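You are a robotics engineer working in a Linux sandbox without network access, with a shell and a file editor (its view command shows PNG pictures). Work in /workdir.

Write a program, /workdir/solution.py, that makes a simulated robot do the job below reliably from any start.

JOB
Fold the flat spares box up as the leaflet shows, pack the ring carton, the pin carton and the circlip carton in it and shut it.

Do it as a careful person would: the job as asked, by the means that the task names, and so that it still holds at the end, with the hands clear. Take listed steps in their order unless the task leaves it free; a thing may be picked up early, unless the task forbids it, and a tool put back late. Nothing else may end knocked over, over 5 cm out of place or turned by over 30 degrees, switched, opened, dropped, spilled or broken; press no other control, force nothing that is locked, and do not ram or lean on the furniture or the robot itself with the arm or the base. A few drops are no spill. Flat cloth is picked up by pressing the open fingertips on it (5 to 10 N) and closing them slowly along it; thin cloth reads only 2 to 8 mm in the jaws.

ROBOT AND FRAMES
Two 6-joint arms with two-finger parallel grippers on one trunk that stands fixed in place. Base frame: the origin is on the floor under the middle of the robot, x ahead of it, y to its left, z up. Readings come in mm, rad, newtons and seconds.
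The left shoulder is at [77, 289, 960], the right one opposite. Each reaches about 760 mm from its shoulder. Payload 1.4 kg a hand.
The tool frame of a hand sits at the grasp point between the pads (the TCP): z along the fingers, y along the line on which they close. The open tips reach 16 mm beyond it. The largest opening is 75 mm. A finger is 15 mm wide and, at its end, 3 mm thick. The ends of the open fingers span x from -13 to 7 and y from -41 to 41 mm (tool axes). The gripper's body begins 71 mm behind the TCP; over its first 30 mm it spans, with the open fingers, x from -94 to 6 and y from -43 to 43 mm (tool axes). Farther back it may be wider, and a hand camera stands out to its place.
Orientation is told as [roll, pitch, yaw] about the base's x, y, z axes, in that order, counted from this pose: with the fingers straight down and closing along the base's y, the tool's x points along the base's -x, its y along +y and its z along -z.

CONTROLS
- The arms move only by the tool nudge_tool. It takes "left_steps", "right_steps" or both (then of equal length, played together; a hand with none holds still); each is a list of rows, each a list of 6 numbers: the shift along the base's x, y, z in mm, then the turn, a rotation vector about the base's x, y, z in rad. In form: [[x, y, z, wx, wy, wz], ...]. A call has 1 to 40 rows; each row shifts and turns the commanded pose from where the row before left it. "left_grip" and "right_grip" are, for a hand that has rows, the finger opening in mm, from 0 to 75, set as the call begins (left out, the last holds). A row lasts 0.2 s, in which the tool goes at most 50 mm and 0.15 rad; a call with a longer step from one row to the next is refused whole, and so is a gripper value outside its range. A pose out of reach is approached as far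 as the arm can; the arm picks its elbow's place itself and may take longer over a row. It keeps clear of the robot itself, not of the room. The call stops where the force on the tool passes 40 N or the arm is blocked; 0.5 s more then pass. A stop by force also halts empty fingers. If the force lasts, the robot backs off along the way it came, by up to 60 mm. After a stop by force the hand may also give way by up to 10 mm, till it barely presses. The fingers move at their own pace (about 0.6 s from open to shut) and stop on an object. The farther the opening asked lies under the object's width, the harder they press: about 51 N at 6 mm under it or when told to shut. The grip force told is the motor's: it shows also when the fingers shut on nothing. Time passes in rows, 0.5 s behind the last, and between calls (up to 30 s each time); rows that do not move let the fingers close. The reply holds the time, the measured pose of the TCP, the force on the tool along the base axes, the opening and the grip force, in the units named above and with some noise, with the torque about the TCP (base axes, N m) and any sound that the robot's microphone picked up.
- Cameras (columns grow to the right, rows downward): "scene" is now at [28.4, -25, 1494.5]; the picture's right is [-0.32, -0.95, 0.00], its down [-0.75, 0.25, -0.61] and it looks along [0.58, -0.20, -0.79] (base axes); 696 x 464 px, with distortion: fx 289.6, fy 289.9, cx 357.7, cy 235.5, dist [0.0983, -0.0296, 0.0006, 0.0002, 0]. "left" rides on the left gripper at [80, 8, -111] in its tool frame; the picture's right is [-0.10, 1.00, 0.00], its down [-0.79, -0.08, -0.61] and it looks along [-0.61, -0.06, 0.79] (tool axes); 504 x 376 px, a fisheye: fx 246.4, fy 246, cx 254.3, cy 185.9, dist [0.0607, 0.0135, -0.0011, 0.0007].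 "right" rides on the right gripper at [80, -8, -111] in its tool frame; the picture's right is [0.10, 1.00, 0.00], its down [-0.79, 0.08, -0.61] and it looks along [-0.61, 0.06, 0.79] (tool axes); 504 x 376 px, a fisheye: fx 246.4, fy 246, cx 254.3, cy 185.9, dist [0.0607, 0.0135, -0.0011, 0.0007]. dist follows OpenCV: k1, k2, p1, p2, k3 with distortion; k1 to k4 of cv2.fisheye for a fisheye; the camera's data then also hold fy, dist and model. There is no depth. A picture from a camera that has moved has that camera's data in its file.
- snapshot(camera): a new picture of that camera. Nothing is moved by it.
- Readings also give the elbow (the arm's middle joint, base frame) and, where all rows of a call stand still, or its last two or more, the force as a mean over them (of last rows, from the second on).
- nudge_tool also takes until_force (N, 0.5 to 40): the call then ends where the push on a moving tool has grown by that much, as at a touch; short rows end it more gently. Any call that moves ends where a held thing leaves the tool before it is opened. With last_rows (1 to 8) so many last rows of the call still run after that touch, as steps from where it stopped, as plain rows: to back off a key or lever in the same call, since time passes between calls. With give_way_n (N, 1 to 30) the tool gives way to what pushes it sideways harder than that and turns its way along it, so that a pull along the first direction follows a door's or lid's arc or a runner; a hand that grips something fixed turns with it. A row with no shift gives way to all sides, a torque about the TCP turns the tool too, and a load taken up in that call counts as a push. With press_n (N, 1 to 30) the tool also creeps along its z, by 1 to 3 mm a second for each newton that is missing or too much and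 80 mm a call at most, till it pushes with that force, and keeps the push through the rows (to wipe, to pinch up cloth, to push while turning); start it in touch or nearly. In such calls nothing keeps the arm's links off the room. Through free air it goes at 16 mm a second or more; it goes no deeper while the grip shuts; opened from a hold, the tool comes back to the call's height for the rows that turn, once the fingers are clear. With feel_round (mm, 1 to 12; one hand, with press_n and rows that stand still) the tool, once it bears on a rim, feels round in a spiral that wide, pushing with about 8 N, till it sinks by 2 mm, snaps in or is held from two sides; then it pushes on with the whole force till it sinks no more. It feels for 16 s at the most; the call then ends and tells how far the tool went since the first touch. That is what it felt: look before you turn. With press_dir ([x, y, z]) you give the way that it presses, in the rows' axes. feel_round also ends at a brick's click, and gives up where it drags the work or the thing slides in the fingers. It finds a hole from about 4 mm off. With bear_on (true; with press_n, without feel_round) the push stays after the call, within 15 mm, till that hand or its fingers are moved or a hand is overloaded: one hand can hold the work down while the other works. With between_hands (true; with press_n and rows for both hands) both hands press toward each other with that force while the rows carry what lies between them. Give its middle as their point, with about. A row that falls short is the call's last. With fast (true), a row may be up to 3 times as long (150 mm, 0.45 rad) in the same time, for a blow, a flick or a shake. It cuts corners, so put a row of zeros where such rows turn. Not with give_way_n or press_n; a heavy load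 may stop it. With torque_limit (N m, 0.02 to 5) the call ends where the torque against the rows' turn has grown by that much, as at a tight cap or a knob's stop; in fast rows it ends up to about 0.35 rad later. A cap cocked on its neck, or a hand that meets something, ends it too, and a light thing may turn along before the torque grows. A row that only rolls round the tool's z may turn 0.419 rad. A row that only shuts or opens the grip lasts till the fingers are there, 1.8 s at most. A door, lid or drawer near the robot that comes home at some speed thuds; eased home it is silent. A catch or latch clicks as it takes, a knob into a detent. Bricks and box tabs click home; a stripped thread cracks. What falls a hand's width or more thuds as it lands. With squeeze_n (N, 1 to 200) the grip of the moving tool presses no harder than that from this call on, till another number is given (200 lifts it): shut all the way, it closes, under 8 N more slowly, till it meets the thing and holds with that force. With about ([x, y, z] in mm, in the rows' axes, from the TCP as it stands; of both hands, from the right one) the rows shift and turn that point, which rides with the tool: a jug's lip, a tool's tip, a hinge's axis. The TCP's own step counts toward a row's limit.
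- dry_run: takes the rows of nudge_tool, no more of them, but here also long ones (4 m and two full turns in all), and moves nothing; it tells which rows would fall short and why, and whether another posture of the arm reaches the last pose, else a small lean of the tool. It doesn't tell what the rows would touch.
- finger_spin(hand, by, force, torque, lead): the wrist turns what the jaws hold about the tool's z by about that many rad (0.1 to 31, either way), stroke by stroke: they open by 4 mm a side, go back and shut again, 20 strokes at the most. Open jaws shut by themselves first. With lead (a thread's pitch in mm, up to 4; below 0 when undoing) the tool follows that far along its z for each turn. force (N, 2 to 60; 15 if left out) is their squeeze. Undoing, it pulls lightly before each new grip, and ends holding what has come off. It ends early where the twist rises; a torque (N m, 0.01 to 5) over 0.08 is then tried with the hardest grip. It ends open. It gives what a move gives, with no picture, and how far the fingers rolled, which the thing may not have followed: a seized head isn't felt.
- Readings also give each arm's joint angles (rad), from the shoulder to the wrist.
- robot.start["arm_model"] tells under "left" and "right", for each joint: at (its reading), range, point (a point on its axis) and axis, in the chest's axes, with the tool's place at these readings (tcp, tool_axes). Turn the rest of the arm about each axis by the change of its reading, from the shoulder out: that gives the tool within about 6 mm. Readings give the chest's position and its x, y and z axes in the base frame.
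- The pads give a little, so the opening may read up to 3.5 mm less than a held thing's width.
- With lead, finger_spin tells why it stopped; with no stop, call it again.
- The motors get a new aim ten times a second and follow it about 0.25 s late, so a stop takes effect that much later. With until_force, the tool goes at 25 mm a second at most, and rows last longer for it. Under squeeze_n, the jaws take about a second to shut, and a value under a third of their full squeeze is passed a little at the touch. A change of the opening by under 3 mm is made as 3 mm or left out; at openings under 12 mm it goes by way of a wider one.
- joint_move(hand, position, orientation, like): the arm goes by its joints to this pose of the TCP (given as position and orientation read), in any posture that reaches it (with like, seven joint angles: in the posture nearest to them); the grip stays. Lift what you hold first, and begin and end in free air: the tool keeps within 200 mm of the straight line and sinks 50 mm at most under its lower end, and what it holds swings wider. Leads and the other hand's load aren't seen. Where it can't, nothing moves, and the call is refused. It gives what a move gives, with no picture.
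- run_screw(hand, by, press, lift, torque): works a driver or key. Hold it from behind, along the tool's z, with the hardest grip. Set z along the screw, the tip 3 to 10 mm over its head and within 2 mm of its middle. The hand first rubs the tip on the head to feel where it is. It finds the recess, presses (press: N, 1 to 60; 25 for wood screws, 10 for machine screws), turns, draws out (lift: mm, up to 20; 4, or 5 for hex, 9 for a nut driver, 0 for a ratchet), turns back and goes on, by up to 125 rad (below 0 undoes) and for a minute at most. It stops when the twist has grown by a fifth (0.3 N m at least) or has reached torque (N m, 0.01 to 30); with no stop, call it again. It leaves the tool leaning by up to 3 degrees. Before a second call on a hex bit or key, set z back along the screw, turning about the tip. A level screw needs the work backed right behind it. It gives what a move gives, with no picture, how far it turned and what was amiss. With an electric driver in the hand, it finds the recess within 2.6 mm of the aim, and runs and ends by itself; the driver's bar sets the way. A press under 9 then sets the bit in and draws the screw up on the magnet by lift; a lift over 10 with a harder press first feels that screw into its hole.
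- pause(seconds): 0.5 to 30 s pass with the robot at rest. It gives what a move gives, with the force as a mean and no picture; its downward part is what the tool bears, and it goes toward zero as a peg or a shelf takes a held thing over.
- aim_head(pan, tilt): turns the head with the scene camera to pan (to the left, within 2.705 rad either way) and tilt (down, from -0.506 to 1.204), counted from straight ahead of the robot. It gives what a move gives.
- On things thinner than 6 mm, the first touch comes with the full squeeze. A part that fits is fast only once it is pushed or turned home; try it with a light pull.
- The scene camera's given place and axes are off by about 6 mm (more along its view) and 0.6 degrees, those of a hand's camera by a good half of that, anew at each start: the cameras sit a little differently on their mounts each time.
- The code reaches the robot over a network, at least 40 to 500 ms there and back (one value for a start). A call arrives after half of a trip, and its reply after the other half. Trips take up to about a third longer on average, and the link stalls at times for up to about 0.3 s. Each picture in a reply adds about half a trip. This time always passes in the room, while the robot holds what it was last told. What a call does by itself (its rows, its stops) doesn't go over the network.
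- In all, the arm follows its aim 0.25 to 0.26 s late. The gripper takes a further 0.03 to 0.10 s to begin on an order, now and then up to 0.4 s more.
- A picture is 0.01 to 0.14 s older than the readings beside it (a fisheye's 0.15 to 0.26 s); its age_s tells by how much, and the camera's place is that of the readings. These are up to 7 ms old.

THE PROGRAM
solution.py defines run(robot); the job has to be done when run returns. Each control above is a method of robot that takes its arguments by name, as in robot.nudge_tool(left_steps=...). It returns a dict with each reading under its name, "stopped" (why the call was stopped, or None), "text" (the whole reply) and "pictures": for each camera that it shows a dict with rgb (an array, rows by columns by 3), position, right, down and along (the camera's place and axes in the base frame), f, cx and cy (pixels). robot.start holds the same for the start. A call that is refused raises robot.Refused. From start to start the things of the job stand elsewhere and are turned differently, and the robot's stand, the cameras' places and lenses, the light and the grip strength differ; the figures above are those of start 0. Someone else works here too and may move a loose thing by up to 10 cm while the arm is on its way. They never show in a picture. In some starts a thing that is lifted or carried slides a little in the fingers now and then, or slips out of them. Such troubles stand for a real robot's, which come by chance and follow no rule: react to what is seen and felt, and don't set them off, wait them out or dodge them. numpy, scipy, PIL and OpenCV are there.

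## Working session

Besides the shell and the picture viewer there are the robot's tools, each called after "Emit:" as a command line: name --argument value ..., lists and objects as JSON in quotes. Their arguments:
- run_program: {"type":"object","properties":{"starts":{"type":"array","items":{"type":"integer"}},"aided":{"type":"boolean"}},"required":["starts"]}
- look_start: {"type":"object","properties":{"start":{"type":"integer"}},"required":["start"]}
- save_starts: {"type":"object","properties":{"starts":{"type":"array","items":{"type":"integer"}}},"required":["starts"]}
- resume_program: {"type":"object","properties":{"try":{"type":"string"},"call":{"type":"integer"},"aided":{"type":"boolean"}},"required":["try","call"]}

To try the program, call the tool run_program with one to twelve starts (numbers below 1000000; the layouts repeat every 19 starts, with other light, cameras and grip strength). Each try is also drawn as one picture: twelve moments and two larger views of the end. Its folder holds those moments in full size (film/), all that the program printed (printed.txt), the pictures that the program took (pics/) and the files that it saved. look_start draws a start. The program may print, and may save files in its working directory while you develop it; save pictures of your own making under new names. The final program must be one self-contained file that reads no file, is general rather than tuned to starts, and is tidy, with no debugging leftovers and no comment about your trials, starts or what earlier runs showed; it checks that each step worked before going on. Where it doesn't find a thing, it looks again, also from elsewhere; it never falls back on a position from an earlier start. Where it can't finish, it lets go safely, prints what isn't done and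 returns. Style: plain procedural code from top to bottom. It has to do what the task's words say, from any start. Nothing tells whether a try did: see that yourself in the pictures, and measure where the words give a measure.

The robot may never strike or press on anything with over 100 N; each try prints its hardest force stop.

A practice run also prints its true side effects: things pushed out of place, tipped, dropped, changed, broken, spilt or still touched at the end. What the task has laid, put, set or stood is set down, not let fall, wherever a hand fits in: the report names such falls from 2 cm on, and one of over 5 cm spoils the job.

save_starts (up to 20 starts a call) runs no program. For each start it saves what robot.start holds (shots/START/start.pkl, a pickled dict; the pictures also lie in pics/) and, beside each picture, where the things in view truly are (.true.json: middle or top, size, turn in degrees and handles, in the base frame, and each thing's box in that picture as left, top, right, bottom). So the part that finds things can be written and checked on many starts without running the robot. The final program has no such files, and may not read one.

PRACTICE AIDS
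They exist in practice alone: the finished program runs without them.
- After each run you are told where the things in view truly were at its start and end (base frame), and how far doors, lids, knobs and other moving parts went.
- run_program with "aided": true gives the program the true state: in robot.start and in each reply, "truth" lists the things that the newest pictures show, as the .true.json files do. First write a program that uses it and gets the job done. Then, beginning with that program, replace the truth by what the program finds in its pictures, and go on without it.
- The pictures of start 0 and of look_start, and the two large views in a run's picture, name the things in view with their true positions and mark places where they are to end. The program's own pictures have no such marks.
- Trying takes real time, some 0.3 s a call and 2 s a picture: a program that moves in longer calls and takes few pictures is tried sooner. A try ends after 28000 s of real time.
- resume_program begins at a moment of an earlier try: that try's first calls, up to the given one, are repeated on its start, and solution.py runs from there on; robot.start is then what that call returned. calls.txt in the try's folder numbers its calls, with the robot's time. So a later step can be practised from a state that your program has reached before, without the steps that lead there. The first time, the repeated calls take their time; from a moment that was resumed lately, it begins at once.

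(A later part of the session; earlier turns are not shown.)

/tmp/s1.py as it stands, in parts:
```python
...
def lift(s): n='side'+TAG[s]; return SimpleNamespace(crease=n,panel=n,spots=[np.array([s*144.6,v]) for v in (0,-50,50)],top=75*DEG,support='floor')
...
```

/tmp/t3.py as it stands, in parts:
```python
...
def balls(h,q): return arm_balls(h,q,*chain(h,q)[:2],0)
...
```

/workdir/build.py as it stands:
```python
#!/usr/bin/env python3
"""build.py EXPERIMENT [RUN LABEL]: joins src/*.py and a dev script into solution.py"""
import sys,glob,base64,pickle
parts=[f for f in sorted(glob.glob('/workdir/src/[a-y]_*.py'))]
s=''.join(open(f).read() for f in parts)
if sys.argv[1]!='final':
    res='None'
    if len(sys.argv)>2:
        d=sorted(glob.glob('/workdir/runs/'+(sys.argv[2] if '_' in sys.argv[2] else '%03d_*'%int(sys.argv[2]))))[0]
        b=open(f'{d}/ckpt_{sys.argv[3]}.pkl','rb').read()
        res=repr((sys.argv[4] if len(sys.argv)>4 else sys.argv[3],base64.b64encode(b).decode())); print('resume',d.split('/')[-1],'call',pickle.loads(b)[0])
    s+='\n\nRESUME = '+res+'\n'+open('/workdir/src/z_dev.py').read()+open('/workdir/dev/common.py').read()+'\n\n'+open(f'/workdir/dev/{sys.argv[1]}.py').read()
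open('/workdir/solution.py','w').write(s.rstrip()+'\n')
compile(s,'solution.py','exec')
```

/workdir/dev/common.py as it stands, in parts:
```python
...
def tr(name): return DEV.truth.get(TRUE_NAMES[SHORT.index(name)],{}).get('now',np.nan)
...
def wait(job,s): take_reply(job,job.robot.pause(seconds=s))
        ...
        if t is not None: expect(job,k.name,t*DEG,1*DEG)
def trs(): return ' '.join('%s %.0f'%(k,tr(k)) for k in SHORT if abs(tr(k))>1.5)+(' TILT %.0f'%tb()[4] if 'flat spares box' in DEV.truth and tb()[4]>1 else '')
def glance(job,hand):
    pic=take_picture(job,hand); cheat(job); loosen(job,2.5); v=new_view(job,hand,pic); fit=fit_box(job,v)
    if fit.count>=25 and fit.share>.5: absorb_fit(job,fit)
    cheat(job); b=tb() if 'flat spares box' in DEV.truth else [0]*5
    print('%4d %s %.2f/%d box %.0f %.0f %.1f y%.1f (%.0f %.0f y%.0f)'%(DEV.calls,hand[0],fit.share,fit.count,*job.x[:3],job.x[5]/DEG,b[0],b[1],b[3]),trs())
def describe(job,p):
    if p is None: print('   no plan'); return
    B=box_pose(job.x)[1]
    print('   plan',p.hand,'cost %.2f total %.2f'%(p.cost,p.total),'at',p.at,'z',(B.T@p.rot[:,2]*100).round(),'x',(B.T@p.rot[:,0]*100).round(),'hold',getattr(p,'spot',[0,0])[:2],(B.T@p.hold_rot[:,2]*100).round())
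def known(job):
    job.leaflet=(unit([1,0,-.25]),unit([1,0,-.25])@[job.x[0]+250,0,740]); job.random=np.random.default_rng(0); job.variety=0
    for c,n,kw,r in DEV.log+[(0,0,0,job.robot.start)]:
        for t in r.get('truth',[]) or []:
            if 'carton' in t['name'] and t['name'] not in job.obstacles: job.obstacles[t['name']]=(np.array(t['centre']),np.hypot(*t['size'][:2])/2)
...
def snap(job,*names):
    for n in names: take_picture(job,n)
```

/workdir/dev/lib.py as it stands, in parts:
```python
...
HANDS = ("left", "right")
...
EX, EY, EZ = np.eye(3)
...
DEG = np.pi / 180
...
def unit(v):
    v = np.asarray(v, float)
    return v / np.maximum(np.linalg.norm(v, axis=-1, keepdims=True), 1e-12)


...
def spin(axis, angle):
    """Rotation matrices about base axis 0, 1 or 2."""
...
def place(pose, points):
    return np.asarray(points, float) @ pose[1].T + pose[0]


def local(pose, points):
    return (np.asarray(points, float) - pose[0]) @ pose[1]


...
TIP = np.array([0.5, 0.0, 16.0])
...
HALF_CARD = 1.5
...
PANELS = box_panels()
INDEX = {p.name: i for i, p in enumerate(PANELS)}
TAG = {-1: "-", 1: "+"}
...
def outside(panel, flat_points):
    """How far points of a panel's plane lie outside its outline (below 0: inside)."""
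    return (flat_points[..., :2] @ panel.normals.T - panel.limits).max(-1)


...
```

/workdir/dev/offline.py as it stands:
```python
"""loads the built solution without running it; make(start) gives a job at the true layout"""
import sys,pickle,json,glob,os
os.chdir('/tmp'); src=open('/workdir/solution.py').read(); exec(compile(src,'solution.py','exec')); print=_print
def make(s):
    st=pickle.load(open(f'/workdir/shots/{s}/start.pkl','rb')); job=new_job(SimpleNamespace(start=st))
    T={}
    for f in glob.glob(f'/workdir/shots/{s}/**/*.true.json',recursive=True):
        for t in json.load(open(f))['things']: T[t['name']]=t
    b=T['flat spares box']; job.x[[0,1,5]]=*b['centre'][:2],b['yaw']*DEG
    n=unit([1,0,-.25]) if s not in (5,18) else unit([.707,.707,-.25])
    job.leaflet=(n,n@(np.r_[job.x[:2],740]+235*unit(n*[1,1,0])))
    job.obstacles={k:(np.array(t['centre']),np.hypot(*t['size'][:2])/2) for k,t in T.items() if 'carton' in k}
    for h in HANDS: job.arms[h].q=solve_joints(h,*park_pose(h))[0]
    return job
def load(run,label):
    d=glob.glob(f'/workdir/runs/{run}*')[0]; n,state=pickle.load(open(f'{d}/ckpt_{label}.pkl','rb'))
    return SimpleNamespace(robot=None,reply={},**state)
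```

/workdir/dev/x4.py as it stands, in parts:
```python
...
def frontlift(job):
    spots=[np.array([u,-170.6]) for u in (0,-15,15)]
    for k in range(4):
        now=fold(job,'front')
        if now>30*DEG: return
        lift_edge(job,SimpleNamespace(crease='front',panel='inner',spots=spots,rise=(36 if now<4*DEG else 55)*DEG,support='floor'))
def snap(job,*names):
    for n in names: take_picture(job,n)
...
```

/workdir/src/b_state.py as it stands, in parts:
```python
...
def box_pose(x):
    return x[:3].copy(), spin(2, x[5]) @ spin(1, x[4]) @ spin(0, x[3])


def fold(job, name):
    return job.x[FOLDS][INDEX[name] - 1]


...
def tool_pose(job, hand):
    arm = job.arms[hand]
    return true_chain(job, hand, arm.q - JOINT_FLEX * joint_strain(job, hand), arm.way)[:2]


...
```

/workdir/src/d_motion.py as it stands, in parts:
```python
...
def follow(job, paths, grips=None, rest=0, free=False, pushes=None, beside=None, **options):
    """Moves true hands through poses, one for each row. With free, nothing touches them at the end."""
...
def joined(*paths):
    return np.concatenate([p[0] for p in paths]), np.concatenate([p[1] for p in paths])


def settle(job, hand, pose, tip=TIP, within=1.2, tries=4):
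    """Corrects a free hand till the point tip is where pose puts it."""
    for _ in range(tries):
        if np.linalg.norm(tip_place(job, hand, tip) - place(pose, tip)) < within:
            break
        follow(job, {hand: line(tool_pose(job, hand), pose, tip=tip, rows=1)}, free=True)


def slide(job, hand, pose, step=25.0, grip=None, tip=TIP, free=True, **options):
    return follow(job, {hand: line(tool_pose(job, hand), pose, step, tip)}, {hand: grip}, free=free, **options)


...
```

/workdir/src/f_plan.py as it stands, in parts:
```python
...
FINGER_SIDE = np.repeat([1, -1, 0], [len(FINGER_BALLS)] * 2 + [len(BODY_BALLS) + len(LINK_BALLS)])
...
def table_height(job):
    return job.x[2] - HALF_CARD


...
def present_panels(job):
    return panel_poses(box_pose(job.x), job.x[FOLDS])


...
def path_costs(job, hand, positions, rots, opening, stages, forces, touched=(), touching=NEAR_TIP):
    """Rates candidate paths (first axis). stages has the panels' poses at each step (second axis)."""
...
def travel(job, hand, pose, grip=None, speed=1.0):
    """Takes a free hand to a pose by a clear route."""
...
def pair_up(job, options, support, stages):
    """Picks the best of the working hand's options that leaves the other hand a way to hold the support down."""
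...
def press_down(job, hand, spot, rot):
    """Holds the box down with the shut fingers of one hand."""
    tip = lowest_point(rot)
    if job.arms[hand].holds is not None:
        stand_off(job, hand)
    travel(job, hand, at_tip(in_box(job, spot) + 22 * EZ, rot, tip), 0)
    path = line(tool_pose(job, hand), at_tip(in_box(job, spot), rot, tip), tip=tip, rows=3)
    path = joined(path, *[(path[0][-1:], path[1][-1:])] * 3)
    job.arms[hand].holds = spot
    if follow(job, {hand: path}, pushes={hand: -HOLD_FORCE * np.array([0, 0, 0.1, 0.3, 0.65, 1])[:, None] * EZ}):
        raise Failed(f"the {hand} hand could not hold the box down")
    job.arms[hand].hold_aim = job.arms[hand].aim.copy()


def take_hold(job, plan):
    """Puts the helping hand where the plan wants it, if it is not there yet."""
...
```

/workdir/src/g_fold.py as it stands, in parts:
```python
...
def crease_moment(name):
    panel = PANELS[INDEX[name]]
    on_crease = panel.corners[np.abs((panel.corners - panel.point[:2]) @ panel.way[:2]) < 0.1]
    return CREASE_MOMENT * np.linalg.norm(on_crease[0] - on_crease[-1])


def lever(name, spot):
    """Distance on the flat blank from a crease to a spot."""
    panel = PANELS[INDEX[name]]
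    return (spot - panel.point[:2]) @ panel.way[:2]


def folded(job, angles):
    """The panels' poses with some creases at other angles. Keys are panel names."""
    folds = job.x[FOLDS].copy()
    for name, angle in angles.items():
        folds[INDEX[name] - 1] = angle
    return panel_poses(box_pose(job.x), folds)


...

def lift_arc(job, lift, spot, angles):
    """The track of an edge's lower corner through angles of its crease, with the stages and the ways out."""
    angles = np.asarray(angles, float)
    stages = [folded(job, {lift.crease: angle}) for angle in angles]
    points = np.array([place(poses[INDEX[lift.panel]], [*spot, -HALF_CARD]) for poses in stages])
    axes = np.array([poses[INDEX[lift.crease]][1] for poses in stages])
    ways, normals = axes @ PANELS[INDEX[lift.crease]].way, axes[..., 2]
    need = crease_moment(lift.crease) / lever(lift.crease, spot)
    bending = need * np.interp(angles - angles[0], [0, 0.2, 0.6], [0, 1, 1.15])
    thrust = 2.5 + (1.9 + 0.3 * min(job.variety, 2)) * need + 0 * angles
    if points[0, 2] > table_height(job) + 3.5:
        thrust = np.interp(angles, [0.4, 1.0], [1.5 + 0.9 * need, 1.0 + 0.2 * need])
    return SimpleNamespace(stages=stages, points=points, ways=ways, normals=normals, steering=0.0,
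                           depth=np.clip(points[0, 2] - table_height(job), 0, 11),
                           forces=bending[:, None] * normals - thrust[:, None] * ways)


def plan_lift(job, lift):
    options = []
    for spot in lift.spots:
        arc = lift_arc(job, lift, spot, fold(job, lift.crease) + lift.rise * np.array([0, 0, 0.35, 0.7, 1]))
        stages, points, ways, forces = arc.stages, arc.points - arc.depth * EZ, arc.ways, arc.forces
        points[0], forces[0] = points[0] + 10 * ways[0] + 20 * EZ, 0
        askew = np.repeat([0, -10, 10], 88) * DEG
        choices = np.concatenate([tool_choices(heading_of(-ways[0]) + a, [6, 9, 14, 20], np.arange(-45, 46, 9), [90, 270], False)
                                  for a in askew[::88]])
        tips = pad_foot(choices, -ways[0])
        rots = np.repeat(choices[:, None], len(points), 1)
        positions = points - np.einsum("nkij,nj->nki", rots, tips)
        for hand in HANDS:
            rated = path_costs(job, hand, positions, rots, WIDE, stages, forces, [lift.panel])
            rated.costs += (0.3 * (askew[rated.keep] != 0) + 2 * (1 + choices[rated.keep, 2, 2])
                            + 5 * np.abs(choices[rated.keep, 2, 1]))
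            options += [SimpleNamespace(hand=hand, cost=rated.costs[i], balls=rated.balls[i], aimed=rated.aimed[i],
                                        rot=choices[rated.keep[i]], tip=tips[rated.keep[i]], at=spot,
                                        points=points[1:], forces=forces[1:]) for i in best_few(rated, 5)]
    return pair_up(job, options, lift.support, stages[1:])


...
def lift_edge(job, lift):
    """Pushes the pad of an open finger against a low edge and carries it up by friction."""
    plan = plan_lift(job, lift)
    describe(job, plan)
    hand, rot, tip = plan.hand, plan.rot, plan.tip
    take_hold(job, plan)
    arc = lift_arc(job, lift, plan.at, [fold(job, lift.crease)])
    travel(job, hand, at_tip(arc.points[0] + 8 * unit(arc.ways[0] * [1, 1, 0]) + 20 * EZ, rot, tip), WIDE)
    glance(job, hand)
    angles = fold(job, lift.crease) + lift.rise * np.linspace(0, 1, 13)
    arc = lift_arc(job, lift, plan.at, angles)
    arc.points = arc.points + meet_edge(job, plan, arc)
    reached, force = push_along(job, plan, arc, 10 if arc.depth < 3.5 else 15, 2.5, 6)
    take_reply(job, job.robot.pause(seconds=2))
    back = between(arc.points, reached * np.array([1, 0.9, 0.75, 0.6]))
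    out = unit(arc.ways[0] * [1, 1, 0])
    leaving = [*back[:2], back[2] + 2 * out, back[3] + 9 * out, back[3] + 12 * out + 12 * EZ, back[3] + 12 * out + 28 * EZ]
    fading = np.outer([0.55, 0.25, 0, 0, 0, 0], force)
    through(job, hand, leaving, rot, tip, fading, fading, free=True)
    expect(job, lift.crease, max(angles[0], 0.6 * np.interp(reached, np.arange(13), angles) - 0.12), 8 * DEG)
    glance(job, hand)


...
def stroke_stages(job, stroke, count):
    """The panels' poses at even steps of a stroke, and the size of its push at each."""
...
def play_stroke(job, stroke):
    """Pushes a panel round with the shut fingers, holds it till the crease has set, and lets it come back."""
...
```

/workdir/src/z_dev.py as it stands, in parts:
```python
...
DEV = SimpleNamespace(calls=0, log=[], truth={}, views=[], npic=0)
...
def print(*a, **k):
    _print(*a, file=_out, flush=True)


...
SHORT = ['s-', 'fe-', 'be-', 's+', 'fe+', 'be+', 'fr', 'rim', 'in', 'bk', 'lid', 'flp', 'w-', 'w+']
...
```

View /workdir/pics/m1.png

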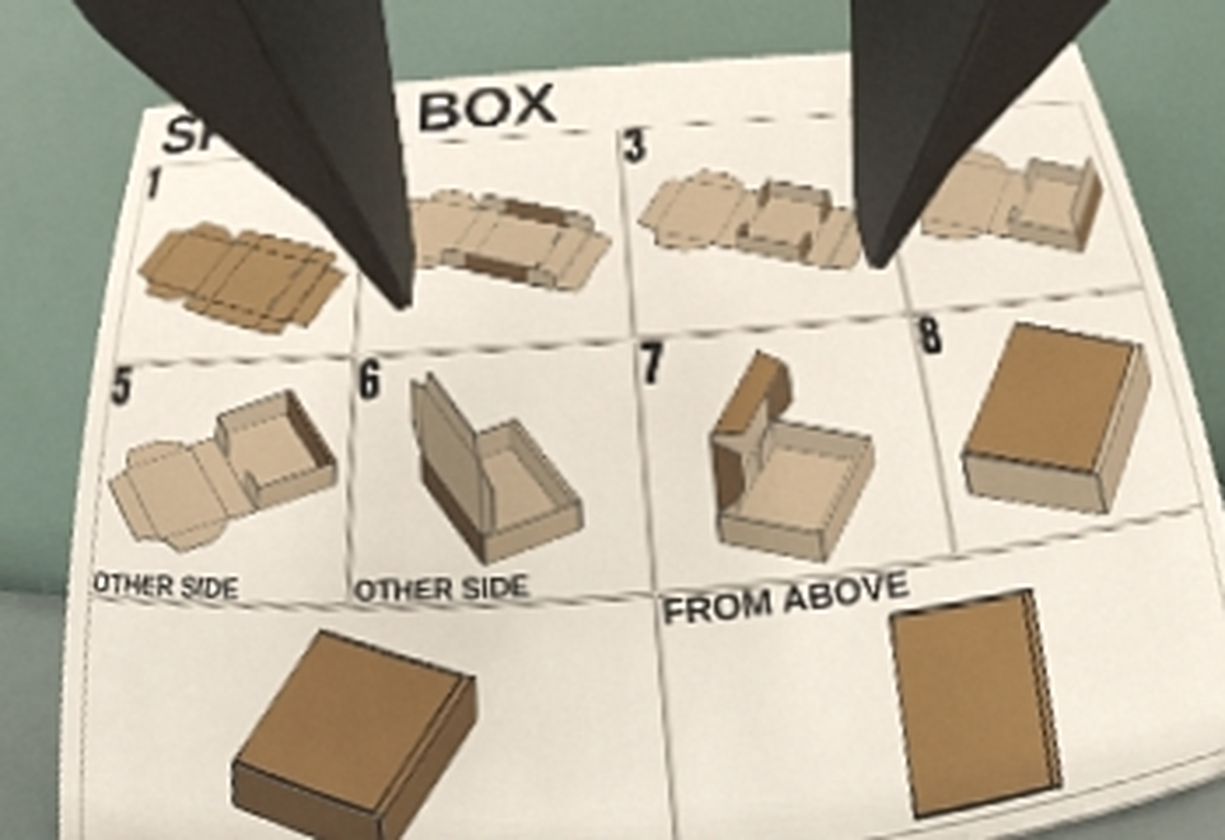

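```bash
cd /workdir && cat > dev/y5.py <<'EOF'
def grip_frames(spot, outward, slants, flips=(1, -1)):
    """Tool poses in a panel's frame whose fingertips reach to spot from outside."""
    rots = []
    for slant in slants:
        z = -spin(2, slant * DEG) @ outward
        rots += [np.column_stack([np.cross(flip * EZ, z), flip * EZ, z]) for flip in flips]
    rots = np.array(rots)
    return np.array([*spot, 0]) - rots @ TIP, rots

def grip_path(stages, name, frames):
    poses = [stage[INDEX[name]] for stage in stages]
    return (np.stack([place(pose, frames[0]) for pose in poses], 1), np.stack([pose[1] @ frames[1] for pose in poses], 1))

def plan_grip(job, move):
    options = []
    for keys in move.ways:
        stroke = SimpleNamespace(keys=keys, pushes=[0] * len(keys))
        stages = stroke_stages(job, stroke, 7)[0]
        for spot, outward, slants in move.grips:
            frames = grip_frames(spot, outward, slants)
            positions, rots = grip_path(stages, move.panel, frames)
            positions = np.concatenate([positions[:, :1] - 45 * rots[:, :1, :, 2], positions], 1)
            rots = np.concatenate([rots[:, :1], rots], 1)
            for hand in HANDS:
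                rated = path_costs(job, hand, positions, rots, 3, stages[:1] + stages, np.zeros(3), [move.panel] + move.touched, FINGER_SIDE != 0)
                for i in range(len(rated.keep)):
                    k = rated.keep[i]
                    options.append(SimpleNamespace(hand=hand, cost=rated.costs[i] + (1 + rots[k, :, 2, 2]).max(), balls=rated.balls[i], aimed=rated.aimed[i], rot=rots[k, 0],
                        frame=(frames[0][k:k+1], frames[1][k:k+1]), stroke=stroke, at=(spot, slants[k // 2], k % 2, {n: round(a / DEG) for n, a in keys[-1].items()}), points=positions[k], forces=0 * positions[k]))
    for o in sorted(options, key=lambda o: o.cost)[:4]: print('      opt', o.hand, '%.2f' % o.cost, o.at)
    return pair_up(job, options, 'floor', stages)

def grip_turn(job, move):
    plan = plan_grip(job, move); describe(job, plan); hand = plan.hand
    take_hold(job, plan)
    for last in (0, 1):
        plan.stroke.keys[0] = {n: fold(job, n) for n in plan.stroke.keys[0]}
        positions, rots = (a[0] for a in grip_path(stroke_stages(job, plan.stroke, 30)[0], move.panel, plan.frame))
        if not last:
            travel(job, hand, (positions[0] - 45 * rots[0][:, 2], rots[0]), 45); glance(job, hand)
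    slide(job, hand, (positions[0], rots[0]), 10); settle(job, hand, (positions[0], rots[0]))
    follow(job, {hand: (positions[:1], rots[:1])}, {hand: 0}, rest=5, squeeze_n=25)
    print('   grip', job.reply[hand + '_grip_width'], trs()); snap(job, hand)
    for part in np.array_split(np.arange(30), 3):
        follow(job, {hand: (positions[part], rots[part])})
        print('   ', (tool_pose(job, hand)[0] - positions[part[-1]]) @ box_pose(job.x)[1], job.reply[hand + '_grip_width'], trs())
    wait(job, 3); snap(job, hand, 'scene'); print('   held', trs())
    back = np.arange(29, int(29 * move.back), -1)
    follow(job, {hand: (positions[back], rots[back])}); print('   back', trs())
    k = back[-1]
    follow(job, {hand: (positions[k:k+1], rots[k:k+1])}, {hand: 22}, rest=2, squeeze_n=200)
    slide(job, hand, (positions[k] - 50 * rots[k][:, 2], rots[k]), 12); glance(job, hand)

def lidlift(job):
    known(job)
    lift_edge(job, SimpleNamespace(crease='back', panel='flap', spots=[np.array([u, 292.]) for u in (0, -30, 30)], rise=45 * DEG, support='floor'))
def lidup(job):
    now = fold(job, 'back'); l = fold(job, 'lid')
    play_stroke(job, SimpleNamespace(panel='flap', keys=[dict(back=now, lid=l), dict(back=now + 15 * DEG, lid=10 * DEG), dict(back=90 * DEG, lid=14 * DEG)], pushes=[.3, .9, 1.2], spots=[np.array([u, 292.]) for u in (0, -30, 30)], outward=EY, depth=20, by_tip=0, stride=45, thrust=0, extra=1, back=.45, support='floor'))
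def wings(job):
    for s in (-1, 1):
        name = 'wing' + TAG[s]; b, l, w = fold(job, 'back'), fold(job, 'lid'), fold(job, name)
        ways = [[{'back': b, name: w}, {'back': t * DEG, name: w + 40 * DEG}, {'back': t * DEG, name: 148 * DEG}] for t in (45, 60, 75, 88)]
        grip_turn(job, SimpleNamespace(panel=name, ways=ways, grips=[(np.array([s * 117, 216.]), EY, [-s * a for a in (0, 15, 30)])], touched=['lid', 'flap'], back=.6))
VERBOSE = True
DEV_STEPS = [('lidlift', lidlift), ('lidup', lidup), ('wings', wings)]
EOF
./build.py y5 044_start4 end lidlift
```

```text
resume 044_start4 call 324
```

Emit:
resume_program --try "044_start4" --call 324 --aided true

```text
start 4: the program ran to its end; ended at 694 s after 2 calls; force stops 1, the hardest at 40 N; side effects: none; picture: runs/047_start4/film.png
truly, at the start (base frame, mm): flat spares box middle [372.0, 136.0, 741.0], turned 2.0 degrees; ring carton middle [448.0, -132.0, 749.0], turned 167.0 degrees; flat spares box inside top [372.0, 137.0, 743.0], turned 2.0 degrees; pin carton middle [535.0, -189.0, 750.0], turned -83.0 degrees; circlip carton middle [525.0, -75.0, 749.0], turned -74.0 degrees; flat spares box left side middle [251.0, 132.0, 741.0], turned to 0.0 degrees (shut 90.0, open 0.0); flat spares box left front ear middle [255.0, 34.0, 741.0], turned to -0.0 degrees (shut 90.0, open 0.0); flat spares box front wall middle [375.0, 40.0, 741.0], turned to -0.0 degrees (shut 90.0, open 0.0); flat spares box wall top middle [376.0, 13.0, 741.0], turned to -0.0 degrees (shut 90.0, open 0.0); flat spares box inner wall middle [377.0, -14.0, 741.0], turned to -0.0 degrees (shut 90.0, open 0.0); flat spares box left back ear middle [248.0, 227.0, 741.0], turned to 0.0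 degrees (shut 90.0, open 0.0); flat spares box back wall middle [369.0, 231.0, 741.0], turned to -0.0 degrees (shut 90.0, open 0.0); flat spares box right side middle [492.0, 140.0, 741.0], turned to 0.0 degrees (shut 90.0, open 0.0); flat spares box right front ear middle [496.0, 42.0, 741.0], turned to -0.0 degrees (shut 90.0, open 0.0); flat spares box right back ear middle [489.0, 235.0, 741.0], turned to 0.0 degrees (shut 90.0, open 0.0); flat spares box left lid wing middle [255.0, 321.0, 741.0], turned to 0.0 degrees (shut 90.0, open 0.0)
truly, at the end (base frame, mm): flat spares box middle [372.0, 136.0, 742.0], turned 2.0 degrees; ring carton middle [448.0, -132.0, 749.0], turned 167.0 degrees; flat spares box inside top [371.0, 138.0, 743.0], turned 2.0 degrees; pin carton middle [535.0, -189.0, 750.0], turned -83.0 degrees; circlip carton middle [525.0, -75.0, 749.0], turned -74.0 degrees; flat spares box left side middle [275.0, 134.0, 766.0], turned to 88.7 degrees (shut 90.0, open 0.0); flat spares box left front ear middle [306.0, 66.0, 766.0], turned to 89.6 degrees (shut 90.0, open 0.0); flat spares box inner wall middle [373.0, 72.0, 767.0], turned to 98.1 degrees (shut 90.0, open 0.0); flat spares box front wall middle [373.0, 64.0, 766.0], turned to 89.5 degrees (shut 90.0, open 0.0); flat spares box wall top middle [373.0, 68.0, 790.0], turned to 80.9 degrees (shut 90.0, open 0.0); flat spares box left back ear middle [299.0, 209.0, 766.0], turned to 75.4 degrees (shut 90.0, open 0.0); flat spares box back wall middle [369.0, 232.0, 742.0], turned to 0.0 degrees (shut 90.0, open 0.0); flat spares box right back ear middle [440.0, 212.0, 766.0], turned to 78.4 degrees (shut 90.0, open 0.0); flat spares box right side middle [469.0, 139.0, 766.0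], turned to 88.7 degrees (shut 90.0, open 0.0); flat spares box lid middle [367.0, 322.0, 742.0], turned to -0.0 degrees (shut 90.0, open 0.0); flat spares box left lid wing middle [256.0, 322.0, 742.0], turned to 0.0 degrees (shut 90.0, open 0.0)
truly, parts that move: flat spares box left side turns from 90 (shut) to 0 (open) degrees: 0 at the start, 0 to 88.7 on the way, 88.7 at the end; flat spares box left front ear turns from 90 (shut) to 0 (open) degrees: -0 at the start, -0 to 89.6 on the way, 89.6 at the end; flat spares box front wall turns from 90 (shut) to 0 (open) degrees: -0 at the start, -0 to 89.5 on the way, 89.5 at the end; flat spares box wall top turns from 90 (shut) to 0 (open) degrees: -0 at the start, -0 to 80.9 on the way, 80.9 at the end; flat spares box inner wall turns from 90 (shut) to 0 (open) degrees: -0 at the start, -0 to 98.1 on the way, 98.1 at the end; flat spares box left back ear turns from 90 (shut) to 0 (open) degrees: 0 at the start, 0 to 75.4 on the way, 75.4 at the end; flat spares box back wall turns from 90 (shut) to 0 (open) degrees: -0 at the start, -0 to -0 on the way, 0 at the end; flat spares box right side turns from 90 (shut) to 0 (open) degrees: 0 at the start, 0 to 88.7 on the way, 88.7 at the end
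```

```bash
cd /workdir && ./p "" 200
```

```text
== 047_start4
--- lidlift at call 324, clock 689
   plan left cost 0.53 total 1.03 at [-30. 292.] z [  0. -10. -99.] x [-100.    0.   -0.] hold [-32.   0.] [   0.   -0. -100.]
   [326] stopped in row 5 (right hand): the force on the tool passed its limit at 40 N (the readings are from after the stop); the commanded pose is now the measured one
Traceback (most recent call last):
  File "solution.py", line 1816, in lidlift
    lift_edge(job, SimpleNamespace(crease='back', panel='flap', spots=[np.array([u, 292.]) for u in (0, -30, 30)], rise=45 * DEG, support='floor'))
    ~~~~~~~~~^^^^^^^^^^^^^^^^^^^^^^^^^^^^^^^^^^^^^^^^^^^^^^^^^^^^^^^^^^^^^^^^^^^^^^^^^^^^^^^^^^^^^^^^^^^^^^^^^^^^^^^^^^^^^^^^^^^^^^^^^^^^^^^^^^^^^^
  File "solution.py", line 1462, in lift_edge
    take_hold(job, plan)
    ~~~~~~~~~^^^^^^^^^^^
  File "solution.py", line 1290, in take_hold
    press_down(job, helper, plan.spot, plan.hold_rot)
    ~~~~~~~~~~^^^^^^^^^^^^^^^^^^^^^^^^^^^^^^^^^^^^^^^
  File "solution.py", line 1276, in press_down
    raise Failed(f"the {hand} hand could not hold the box down")
<run_path>.Failed: the right hand could not hold the box down
```

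```bash
cd /workdir && cat dev/calls.py; python3 - <<'EOF'
import pickle,numpy as np
np.set_printoptions(precision=1,suppress=True,linewidth=200)
log,views=pickle.load(open('runs/047_start4/log.pkl','rb'))
for c,n,kw,r in log:
    print(c,n,{k:(np.array(v)[:,:3] if 'steps' in k else v) for k,v in kw.items()})
    print({k:v for k,v in r.items() if k.startswith('right') })
log,views=pickle.load(open('runs/044_start4/log.pkl','rb'))
for c,n,kw,r in log[-4:]:
    print(c,n,{k:v for k,v in r.items() if k in('right_position','right_wrist_force','stopped') })
EOF
```

```text
"""calls.py RUN FROM TO: readings per call"""
exec(open('/workdir/dev/offline.py').read())
d=glob.glob(f'/workdir/runs/{sys.argv[1]}*')[0]
log,views=pickle.load(open(d+'/log.pkl','rb'))
for c,n,kw,r in log:
    if not int(sys.argv[2])<=c<=int(sys.argv[3]): continue
    b=[t for t in r.get('truth',[]) if t['name']=='flat spares box']
    if n=='snapshot':
        print(c,'snap',kw['camera'],b and (b[0]['centre'],b[0]['yaw'])); continue
    s='%d %s t%.1f'%(c,n[:5],r['clock'])
    for h in HANDS:
        s+=' | %s%d %s F%s'%(h[0],len(kw.get(h+'_steps',[])),place(told_tool(r,h),TIP).round(1),np.round(r[h+'_wrist_force']).astype(int))
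    print(s,b and (b[0]['centre'],b[0]['yaw']),r['stopped'] or '')
    if len(sys.argv)>4:
        for h in HANDS:
            if h+'_steps' in kw: print(np.array(kw[h+'_steps'])*[1,1,1,100,100,100])
325 nudge_tool {'right_steps': array([[-13.8,   7.7, -38.1],
       [ -5. ,  10.5,  -9.3],
       [ -4.8,   9.9,  -9. ],
       [ -4.6,   9.2,  -8.6],
       [ -4.3,   8.3,  -8. ],
       [ -3.9,   7.3,  -7.3],
       [ -3.5,   6.3,  -6.6],
       [ -3. ,   5.3,  -5.7],
       [ -2.5,   4.2,  -4.7],
       [ -1.9,   3.2,  -3.6]]), 'right_grip': 0.0}
{'right_position': [329.6, 137.1, 781.8], 'right_orientation': [-0.002, 0.007, -0.536], 'right_wrist_force': [-6.3, -10.4, 1.8], 'right_wrist_torque': [-0.11, -0.03, 0.06], 'right_grip_width': 0.0, 'right_grip_force': 38.5, 'right_joint angles': [0.93, 1.206, 0.0, 0.735, 1.203, 1.566, 1.466], 'right_elbow': [218.9, -86.1, 1054.0], "right joints allow a turn about the tool's z of": [0.524, -0.349]}
326 nudge_tool {'right_steps': array([[ -5.1,  -7.8, -15.4],
       [ -0.5,   0.3,  -7.1],
       [ -1.6,  -3.4, -13.7],
       [ -2.4,  -7.7, -13. ],
       [ -4.7, -14.3, -22. ],
       [ -5. , -14.4, -20.2]])}
{'right_position': [327.5, 134.4, 762.4], 'right_orientation': [-0.016, 0.011, -0.548], 'right_wrist_force': [1.1, 0.7, 0.8], 'right_wrist_torque': [0.0, 0.02, 0.02], 'right_grip_width': 0.0, 'right_grip_force': 0.1, 'right_joint angles': [0.93, 1.225, 0.0, 0.773, 1.161, 1.562, 1.478], 'right_elbow': [219.9, -85.0, 1049.0], "right joints allow a turn about the tool's z of": [0.524, -0.349]}
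321 nudge_tool {'stopped': None, 'right_position': [372.4, 69.1, 817.1], 'right_wrist_force': [-2.6, -4.4, -0.7]}
322 pause {'stopped': None, 'right_position': [372.0, 69.6, 817.5], 'right_wrist_force': [1.1, 1.4, -0.8]}
323 nudge_tool {'stopped': None, 'right_position': [374.1, 68.0, 854.7], 'right_wrist_force': [-0.4, -0.9, -4.2]}
324 snapshot {'stopped': None}
```

```bash
cd /workdir && python3 - <<'EOF'
import re
s=open('src/f_plan.py').read()
s=s.replace("""tip=tip, rows=3)
    path = joined(path, *[(path[0][-1:], path[1][-1:])] * 3)""","""tip=tip, rows=4)
    path = joined(path, *[(path[0][-1:], path[1][-1:])] * 7)""")
s=s.replace("np.array([0, 0, 0.1, 0.3, 0.65, 1])[:, None]","np.array([0, 0, 0, 0.03, 0.08, 0.15, 0.3, 0.5, 0.7, 0.87, 1])[:, None]")
open('src/f_plan.py','w').write(s)
EOF
./build.py y5 044_start4 end lidlift
```

```text
resume 044_start4 call 324
```

Emit:
resume_program --try "044_start4" --call 324 --aided true

```text
start 4: the program ran to its end; ended at 725 s after 22 calls; force stops 0; side effects: kit box is still touched; picture: runs/048_start4/film.png
truly, at the start (base frame, mm): flat spares box middle [372.0, 136.0, 741.0], turned 2.0 degrees; ring carton middle [448.0, -132.0, 749.0], turned 167.0 degrees; flat spares box inside top [372.0, 137.0, 743.0], turned 2.0 degrees; pin carton middle [535.0, -189.0, 750.0], turned -83.0 degrees; circlip carton middle [525.0, -75.0, 749.0], turned -74.0 degrees; flat spares box left side middle [251.0, 132.0, 741.0], turned to 0.0 degrees (shut 90.0, open 0.0); flat spares box left front ear middle [255.0, 34.0, 741.0], turned to -0.0 degrees (shut 90.0, open 0.0); flat spares box front wall middle [375.0, 40.0, 741.0], turned to -0.0 degrees (shut 90.0, open 0.0); flat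 spares box wall top middle [376.0, 13.0, 741.0], turned to -0.0 degrees (shut 90.0, open 0.0); flat spares box inner wall middle [377.0, -14.0, 741.0], turned to -0.0 degrees (shut 90.0, open 0.0); flat spares box left back ear middle [248.0, 227.0, 741.0], turned to 0.0 degrees (shut 90.0, open 0.0); flat spares box back wall middle [369.0, 231.0, 741.0], turned to -0.0 degrees (shut 90.0, open 0.0); flat spares box right side middle [492.0, 140.0, 741.0], turned to 0.0 degrees (shut 90.0, open 0.0); flat spares box right front ear middle [496.0, 42.0, 741.0], turned to -0.0 degrees (shut 90.0, open 0.0); flat spares box right back ear middle [489.0, 235.0, 741.0], turned to 0.0 degrees (shut 90.0, open 0.0); flat spares box left lid wing middle [255.0, 321.0, 741.0], turned to 0.0 degrees (shut 90.0, open 0.0)
truly, at the end (base frame, mm): flat spares box middle [371.0, 135.0, 741.0], turned 2.0 degrees; ring carton middle [448.0, -132.0, 749.0], turned 167.0 degrees; flat spares box inside top [371.0, 137.0, 743.0], turned 2.0 degrees; pin carton middle [535.0, -189.0, 750.0], turned -83.0 degrees; circlip carton middle [525.0, -75.0, 749.0], turned -74.0 degrees; flat spares box left side middle [274.0, 133.0, 766.0], turned to 88.7 degrees (shut 90.0, open 0.0); flat spares box left front ear middle [305.0, 65.0, 766.0], turned to 89.6 degrees (shut 90.0, open 0.0); flat spares box inner wall middle [373.0, 71.0, 767.0], turned to 98.1 degrees (shut 90.0, open 0.0); flat spares box front wall middle [373.0, 64.0, 766.0], turned to 89.5 degrees (shut 90.0, open 0.0); flat spares box left back ear middle [298.0, 208.0, 766.0], turned to 75.4 degrees (shut 90.0, open 0.0); flat spares box wall top middle [373.0, 67.0, 790.0], turned to 80.9 degrees (shut 90.0, open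 0.0); flat spares box back wall middle [368.0, 231.0, 741.0], turned to -0.0 degrees (shut 90.0, open 0.0); flat spares box lid flap middle [364.0, 408.0, 746.0], turned to 0.7 degrees (shut 90.0, open 0.0); flat spares box right back ear middle [440.0, 211.0, 766.0], turned to 78.4 degrees (shut 90.0, open 0.0); flat spares box right side middle [468.0, 138.0, 766.0], turned to 88.7 degrees (shut 90.0, open 0.0); flat spares box lid middle [366.0, 322.0, 744.0], turned to 1.7 degrees (shut 90.0, open 0.0)
truly, parts that move: flat spares box left side turns from 90 (shut) to 0 (open) degrees: 0 at the start, 0 to 88.7 on the way, 88.7 at the end; flat spares box left front ear turns from 90 (shut) to 0 (open) degrees: -0 at the start, -0 to 89.6 on the way, 89.6 at the end; flat spares box front wall turns from 90 (shut) to 0 (open) degrees: -0 at the start, -0 to 89.5 on the way, 89.5 at the end; flat spares box wall top turns from 90 (shut) to 0 (open) degrees: -0 at the start, -0 to 80.9 on the way, 80.9 at the end; flat spares box inner wall turns from 90 (shut) to 0 (open) degrees: -0 at the start, -0 to 98.1 on the way, 98.1 at the end; flat spares box left back ear turns from 90 (shut) to 0 (open) degrees: 0 at the start, 0 to 75.4 on the way, 75.4 at the end; flat spares box back wall turns from 90 (shut) to 0 (open) degrees: -0 at the start, -0 to 14.2 on the way, -0 at the end; flat spares box right side turns from 90 (shut) to 0 (open) degrees: 0 at the start, 0 to 88.7 on the way, 88.7 at the end
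```

```bash
cd /workdir && ./p "" 200 | sed 's/s- 89//; s/fe- 90//; s/s+ 89//; s/fe+ 90//; s/fr 90//; s/rim 81//; s/in 98//; s/  */ /g'
```

```text
== 048_start4
--- lidlift at call 324, clock 689
 plan left cost 0.53 total 1.03 at [-30. 292.] z [ 0. -10. -99.] x [-100. 0. -0.] hold [-32. 0.] [ 0. -0. -100.]
 328 l 0.97/133 box 377 128 741.6 y0.2 (371 135 y2) be- 75 
 down 6 [0.8 1.6 0.3]
 slid True [ 0.6 -0.8 -1. ]
 11/10 of 173 off [ 1.7 -0.1 -0.1] extra 0.0 be- 75 lid 2
 23/21 of 173 off [ 1.6 0.1 -0.1] extra -0.2 be- 75 bk 3 lid 4
 33/33 of 173 off [1.6 0. 0.1] extra -0.5 be- 75 bk 5 lid 5
 43/43 of 173 off [ 1.7 -0.3 0. ] extra -0.6 be- 75 bk 6 lid 6
 53/53 of 173 off [ 1.9 -0.1 0.1] extra -0.7 be- 75 bk 8 lid 8
 63/64 of 173 off [ 2.2 -0.4 -0.3] extra -0.8 be- 75 bk 9 lid 9
 73/74 of 173 off [ 1.9 -0.5 -0.2] extra -0.9 be- 75 bk 10 lid 11 flp 2
 83/83 of 173 off [ 1.9 -0.6 -0.4] extra -0.9 be- 75 bk 12 lid 12 flp 2
 92/93 of 173 off [ 1.8 -0.7 -0.1] extra -1.0 be- 75 bk 13 lid 14 flp 3
 101/102 of 173 off [ 2. -0.9 -0.4] extra -0.9 be- 75 bk 14 lid 15 flp 3
 110/112 of 173 off [ 1.6 -1.7 -0.8] extra -0.9 be- 75 bk 14 lid 18 flp 3
 124/121 of 173 off [ -4.6 -11.7 -7. ] extra -0.9 be- 75 be+ 78 lid 2 flp 3
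 346 l 0.97/156 box 378 130 741.3 y1.4 (371 135 y2) be- 75 be+ 78 lid 2
--- lidup at call 346, clock 725
Traceback (most recent call last):
 File "solution.py", line 1819, in lidup
 play_stroke(job, SimpleNamespace(panel='flap', keys=[dict(back=now, lid=l), dict(back=now + 15 * DEG, lid=10 * DEG), dict(back=90 * DEG, lid=14 * DEG)], pushes=[.3, .9, 1.2], spots=[np.array([u, 2
 ~~~~~~~~~~~^^^^^^^^^^^^^^^^^^^^^^^^^^^^^^^^^^^^^^^^^^^^^^^^^^^^^^^^^^^^^^^^^^^^^^^^^^^^^^^^^^^^^^^^^^^^^^^^^^^^^^^^^^^^^^^^^^^^^^^^^^^^^^^^^^^^^^^^^^^^^^^^^^^^^^^^^^^^^^^^^^^^^^^^^^^^^^^^^^^^^^^^^
 File "solution.py", line 1561, in play_stroke
 plan = plan_stroke(job, stroke)
 File "solution.py", line 1556, in plan_stroke
 return pair_up(job, options, stroke.support, stages)
 File "solution.py", line 1262, in pair_up
 raise Failed("the hands cannot both get at the box")
<run_path>.Failed: the hands cannot both get at the box
```

```bash
cd /workdir && python3 - <<'EOF'
s=open('src/g_fold.py').read()
old=s[s.index("def lift_arc("):s.index("def plan_lift(")]
new='''def lift_arc(job, lift, spot, shares):
    """The track of an edge's lower corner at shares of a lift, with the stages and the ways out."""
    rises = lift.rise * np.asarray(shares, float)
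    angles = fold(job, lift.crease) + rises
    giving = np.minimum(rises / (12 * DEG), 1) + 0.25 * np.maximum(rises / (12 * DEG) - 1, 0) ** 0.7
    stages = [folded(job, {lift.crease: angle, **{name: fold(job, name) + most * give for name, most in lift.giving.items()}})
              for angle, give in zip(angles, giving)]
    points = np.array([place(poses[INDEX[lift.panel]], [*spot, -HALF_CARD]) for poses in stages])
    crease, pose = PANELS[INDEX[lift.crease]], stages[0][INDEX[lift.crease]]
    axis = pose[1] @ crease.axis
    normals = unit(np.cross(axis, points - place(pose, crease.point)))
    ways = np.cross(normals, axis)
    need = crease_moment(lift.crease) / lever(lift.crease, spot)
    bending = need * np.interp(rises, [0, 0.2, 0.6], [0, 1, 1.15])
    thrust = 2.5 + (1.9 + 0.3 * min(job.variety, 2)) * need + 0 * angles
    if points[0, 2] > table_height(job) + 3.5:
        thrust = np.interp(angles, [0.4, 1.0], [1.5 + 0.9 * need, 1.0 + 0.2 * need])
    return SimpleNamespace(stages=stages, points=points, ways=ways, normals=normals, steering=0.0, angles=angles,
                           depth=np.clip(points[0, 2] - table_height(job), 0, 11),
                           forces=bending[:, None] * normals - thrust[:, None] * ways)


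'''
s=s.replace(old,new)
s=s.replace("lift_arc(job, lift, spot, fold(job, lift.crease) + lift.rise * np.array([0, 0, 0.35, 0.7, 1]))","lift_arc(job, lift, spot, [0, 0, 0.35, 0.7, 1])")
s=s.replace("lift_arc(job, lift, plan.at, [fold(job, lift.crease)])","lift_arc(job, lift, plan.at, [0])")
s=s.replace("""    angles = fold(job, lift.crease) + lift.rise * np.linspace(0, 1, 13)
    arc = lift_arc(job, lift, plan.at, angles)
""","""    arc = lift_arc(job, lift, plan.at, np.linspace(0, 1, 13))
    angles = arc.angles
""")
s=s.replace("10 if arc.depth < 3.5 else 15, 2.5, 6)","lift.stride * (1 if arc.depth < 3.5 else 1.5), 2.5, 6)")
open('src/g_fold.py','w').write(s)
s=open('dev/y5.py').read()
s=s.replace("""    known(job)
    lift_edge(job, SimpleNamespace(crease='back', panel='flap', spots=[np.array([u, 292.]) for u in (0, -30, 30)], rise=45 * DEG, support='floor'))
""","""    lift_edge(job, SimpleNamespace(crease='back', panel='flap', spots=[np.array([u, 292.]) for u in (0, -30, 30)], rise=32 * DEG, giving=dict(lid=12.5 * DEG, flap=2.5 * DEG), stride=20, support='floor'))
def backears(job):
    known(job)
    for s in (-1, 1):
        name = 'back ear' + TAG[s]; now = fold(job, name)
        play_stroke(job, SimpleNamespace(panel=name, keys=[{name: now}, {name: 110 * DEG}, {name: 155 * DEG}], pushes=[.4, .9, 1], spots=[np.array([s * 141, 68.3 + 42])], outward=s * EX, depth=20, by_tip=0, stride=24, thrust=0, extra=1.2, back=.2, support='floor'))
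""").replace("DEV_STEPS = [","DEV_STEPS = [('backears', backears), ")
open('dev/y5.py','w').write(s)
s=open('dev/common.py').read()
s=s.replace("for k in SHORT if abs(tr(k))>1.5)","for k in SHORT if abs(tr(k))>1.5 and k not in DEV.__dict__.get('quiet',()))")
open('dev/common.py','w').write(s)
open('dev/y5.py','a').write("DEV.quiet = 's- s+ fe- fe+ fr rim in'.split()\n")
EOF
./build.py y5 044_start4 end backears
```

```text
resume 044_start4 call 324
```

Emit:
resume_program --try "044_start4" --call 324 --aided true

```text
start 4: the program ran to its end; ended at 791 s after 43 calls; force stops 0; side effects: kit box is still touched; picture: runs/049_start4/film.png
truly, at the start (base frame, mm): flat spares box middle [372.0, 136.0, 741.0], turned 2.0 degrees; ring carton middle [448.0, -132.0, 749.0], turned 167.0 degrees; flat spares box inside top [372.0, 137.0, 743.0], turned 2.0 degrees; pin carton middle [535.0, -189.0, 750.0], turned -83.0 degrees; circlip carton middle [525.0, -75.0, 749.0], turned -74.0 degrees; flat spares box left side middle [251.0, 132.0, 741.0], turned to 0.0 degrees (shut 90.0, open 0.0); flat spares box left front ear middle [255.0, 34.0, 741.0], turned to -0.0 degrees (shut 90.0, open 0.0); flat spares box front wall middle [375.0, 40.0, 741.0], turned to -0.0 degrees (shut 90.0, open 0.0); flat spares box wall top middle [376.0, 13.0, 741.0], turned to -0.0 degrees (shut 90.0, open 0.0); flat spares box inner wall middle [377.0, -14.0, 741.0], turned to -0.0 degrees (shut 90.0, open 0.0); flat spares box left back ear middle [248.0, 227.0, 741.0], turned to 0.0 degrees (shut 90.0, open 0.0); flat spares box back wall middle [369.0, 231.0, 741.0], turned to -0.0 degrees (shut 90.0, open 0.0); flat spares box right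 side middle [492.0, 140.0, 741.0], turned to 0.0 degrees (shut 90.0, open 0.0); flat spares box right front ear middle [496.0, 42.0, 741.0], turned to -0.0 degrees (shut 90.0, open 0.0); flat spares box right back ear middle [489.0, 235.0, 741.0], turned to 0.0 degrees (shut 90.0, open 0.0); flat spares box left lid wing middle [255.0, 321.0, 741.0], turned to 0.0 degrees (shut 90.0, open 0.0)
truly, at the end (base frame, mm): flat spares box middle [371.0, 135.0, 741.0], turned 2.0 degrees; ring carton middle [448.0, -132.0, 749.0], turned 167.0 degrees; flat spares box inside top [371.0, 137.0, 743.0], turned 2.0 degrees; pin carton middle [535.0, -189.0, 750.0], turned -83.0 degrees; circlip carton middle [525.0, -75.0, 749.0], turned -74.0 degrees; flat spares box left side middle [274.0, 133.0, 766.0], turned to 88.7 degrees (shut 90.0, open 0.0); flat spares box left front ear middle [305.0, 65.0, 766.0], turned to 89.6 degrees (shut 90.0, open 0.0); flat spares box inner wall middle [373.0, 71.0, 767.0], turned to 98.1 degrees (shut 90.0, open 0.0); flat spares box left back ear middle [299.0, 201.0, 766.0], turned to 91.3 degrees (shut 90.0, open 0.0); flat spares box front wall middle [373.0, 64.0, 766.0], turned to 89.5 degrees (shut 90.0, open 0.0); flat spares box wall top middle [373.0, 67.0, 790.0], turned to 80.9 degrees (shut 90.0, open 0.0); flat spares box back wall middle [369.0, 231.0, 741.0], turned to 0.0 degrees (shut 90.0, open 0.0); flat spares box right back ear middle [439.0, 205.0, 766.0], turned to 89.9 degrees (shut 90.0, open 0.0); flat spares box lid flap middle [364.0, 408.0, 742.0], turned to 0.7 degrees (shut 90.0, open 0.0); flat spares box right side middle [468.0, 138.0, 766.0], turned to 88.7 degrees (shut 90.0, open 0.0); flat spares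 box lid middle [366.0, 322.0, 742.0], turned to 0.0 degrees (shut 90.0, open 0.0)
truly, parts that move: flat spares box left side turns from 90 (shut) to 0 (open) degrees: 0 at the start, 0 to 88.7 on the way, 88.7 at the end; flat spares box left front ear turns from 90 (shut) to 0 (open) degrees: -0 at the start, -0 to 89.6 on the way, 89.6 at the end; flat spares box front wall turns from 90 (shut) to 0 (open) degrees: -0 at the start, -0 to 89.5 on the way, 89.5 at the end; flat spares box wall top turns from 90 (shut) to 0 (open) degrees: -0 at the start, -0 to 80.9 on the way, 80.9 at the end; flat spares box inner wall turns from 90 (shut) to 0 (open) degrees: -0 at the start, -0 to 98.1 on the way, 98.1 at the end; flat spares box left back ear turns from 90 (shut) to 0 (open) degrees: 0 at the start, 0 to 155.5 on the way, 91.3 at the end; flat spares box back wall turns from 90 (shut) to 0 (open) degrees: -0 at the start, -0 to 14.1 on the way, 0 at the end; flat spares box right side turns from 90 (shut) to 0 (open) degrees: 0 at the start, 0 to 88.7 on the way, 88.7 at the end
```

```bash
cd /workdir && ./p "" 200
```

```text
== 049_start4
--- backears at call 324, clock 689
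   plan left cost 0.04 total 4.76 at [-141.   110.3] z [-10. -22. -97.] x [-41. -88.  24.] hold [ 32. -40.] [ 31.   1. -95.]
 328 l 0.88/104 box 379 127 741.4 y1.0 (371 135 y2) be- 75 be+ 78
      27/24 of 59 off [ 2.1 -0.5  1. ] extra 0.0 be- 113 be+ 78
      52/51 of 59 off [-1.2  1.3 -0.5] extra -0.5 be- 147 be+ 78
      59/59 of 59 off [ 0.9 -1.4  0.3] extra -0.8 be- 155 be+ 78
      held be- 156 be+ 78
 335 l 0.97/103 box 376 130 741.3 y1.1 (371 135 y2) be- 91 be+ 78
   plan left cost 0.09 total 1.19 at [141.  110.3] z [-11. -32. -94.] x [  7.  94. -33.] hold [-64.   0.] [ 12.  16. -98.]
 341 l 0.99/96 box 378 128 741.4 y0.2 (371 135 y2) be- 91 be+ 78
      29/24 of 57 off [3.8 1.4 1.8] extra 0.0 be- 91 be+ 117
      48/53 of 57 off [-2.  -2.5 -0.3] extra -0.7 be- 91 be+ 139
      54/57 of 57 off [-1.  -1.6 -0.4] extra -0.3 be- 91 be+ 146
      57/57 of 57 off [ 0.4 -0.1 -0.5] extra -0.0 be- 91 be+ 152
      held be- 91 be+ 152
 349 l 0.92/90 box 379 128 741.4 y1.3 (371 135 y2) be- 91 be+ 90
--- lidlift at call 349, clock 752
   plan left cost 0.53 total 1.03 at [-30. 292.] z [  0. -10. -99.] x [-100.   -0.   -0.] hold [-32.   0.] [   0.   -0. -100.]
 355 l 0.96/127 box 378 128 741.5 y0.1 (371 135 y2) be- 91
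      down 6 [-1.4 -0.   0.7]
      slid True [-1.4  1.5 -0.1]
      21/21 of 176 off [ 1.1 -0.7 -0. ] extra 0.0 be- 91 bk 3 lid 3
      41/41 of 176 off [ 1.4 -1.2 -0.5] extra -0.1 be- 91 bk 6 lid 6
      61/61 of 176 off [ 1.7 -1.1 -0.2] extra -0.2 be- 91 bk 8 lid 9
      80/81 of 176 off [ 1.4 -1.2 -0.7] extra -0.2 be- 91 bk 11 lid 12 flp 2
      100/101 of 176 off [ 1.5 -1.3 -0.8] extra -0.3 be- 91 bk 14 lid 14 flp 3
      124/120 of 176 off [ -4.5 -12.6  -7.8] extra -0.3 be- 91 be+ 90 flp 3
 367 l 0.97/147 box 380 130 741.2 y1.4 (371 135 y2) be- 91 be+ 90
--- lidup at call 367, clock 790
Traceback (most recent call last):
  File "solution.py", line 1828, in lidup
    play_stroke(job, SimpleNamespace(panel='flap', keys=[dict(back=now, lid=l), dict(back=now + 15 * DEG, lid=10 * DEG), dict(back=90 * DEG, lid=14 * DEG)], pushes=[.3, .9, 1.2], spots=[np.array([u, 2
    ~~~~~~~~~~~^^^^^^^^^^^^^^^^^^^^^^^^^^^^^^^^^^^^^^^^^^^^^^^^^^^^^^^^^^^^^^^^^^^^^^^^^^^^^^^^^^^^^^^^^^^^^^^^^^^^^^^^^^^^^^^^^^^^^^^^^^^^^^^^^^^^^^^^^^^^^^^^^^^^^^^^^^^^^^^^^^^^^^^^^^^^^^^^^^^^^^^^^
  File "solution.py", line 1566, in play_stroke
    plan = plan_stroke(job, stroke)
  File "solution.py", line 1561, in plan_stroke
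    return pair_up(job, options, stroke.support, stages)
  File "solution.py", line 1262, in pair_up
    raise Failed("the hands cannot both get at the box")
<run_path>.Failed: the hands cannot both get at the box
```

```bash
cd /workdir && python3 - <<'EOF'
s=open('dev/y5.py').read()
s=s.replace("""    lift_edge(job, SimpleNamespace(crease='back', panel='flap', spots=[np.array([u, 292.]) for u in (0, -30, 30)], rise=32 * DEG, giving=dict(lid=12.5 * DEG, flap=2.5 * DEG), stride=20, support='floor'))
""","""    for k in range(4):
        high = local(box_pose(job.x), place(present_panels(job)[INDEX['flap']], [0, 292, 0]))[2]; print('high', high)
        if high > 35: return
        lift_edge(job, SimpleNamespace(crease='back', panel='flap', spots=[np.array([u, 292.]) for u in (0, -30, 30)], rise=(13.5 if high < 3 else 35) * DEG, giving=dict(lid=12.5 * DEG, flap=2.5 * DEG), stride=20, support='floor'))
""")
open('dev/y5.py','w').write(s)
EOF
./build.py y5 049_start4 lidlift
```

```text
resume 049_start4 call 349
```

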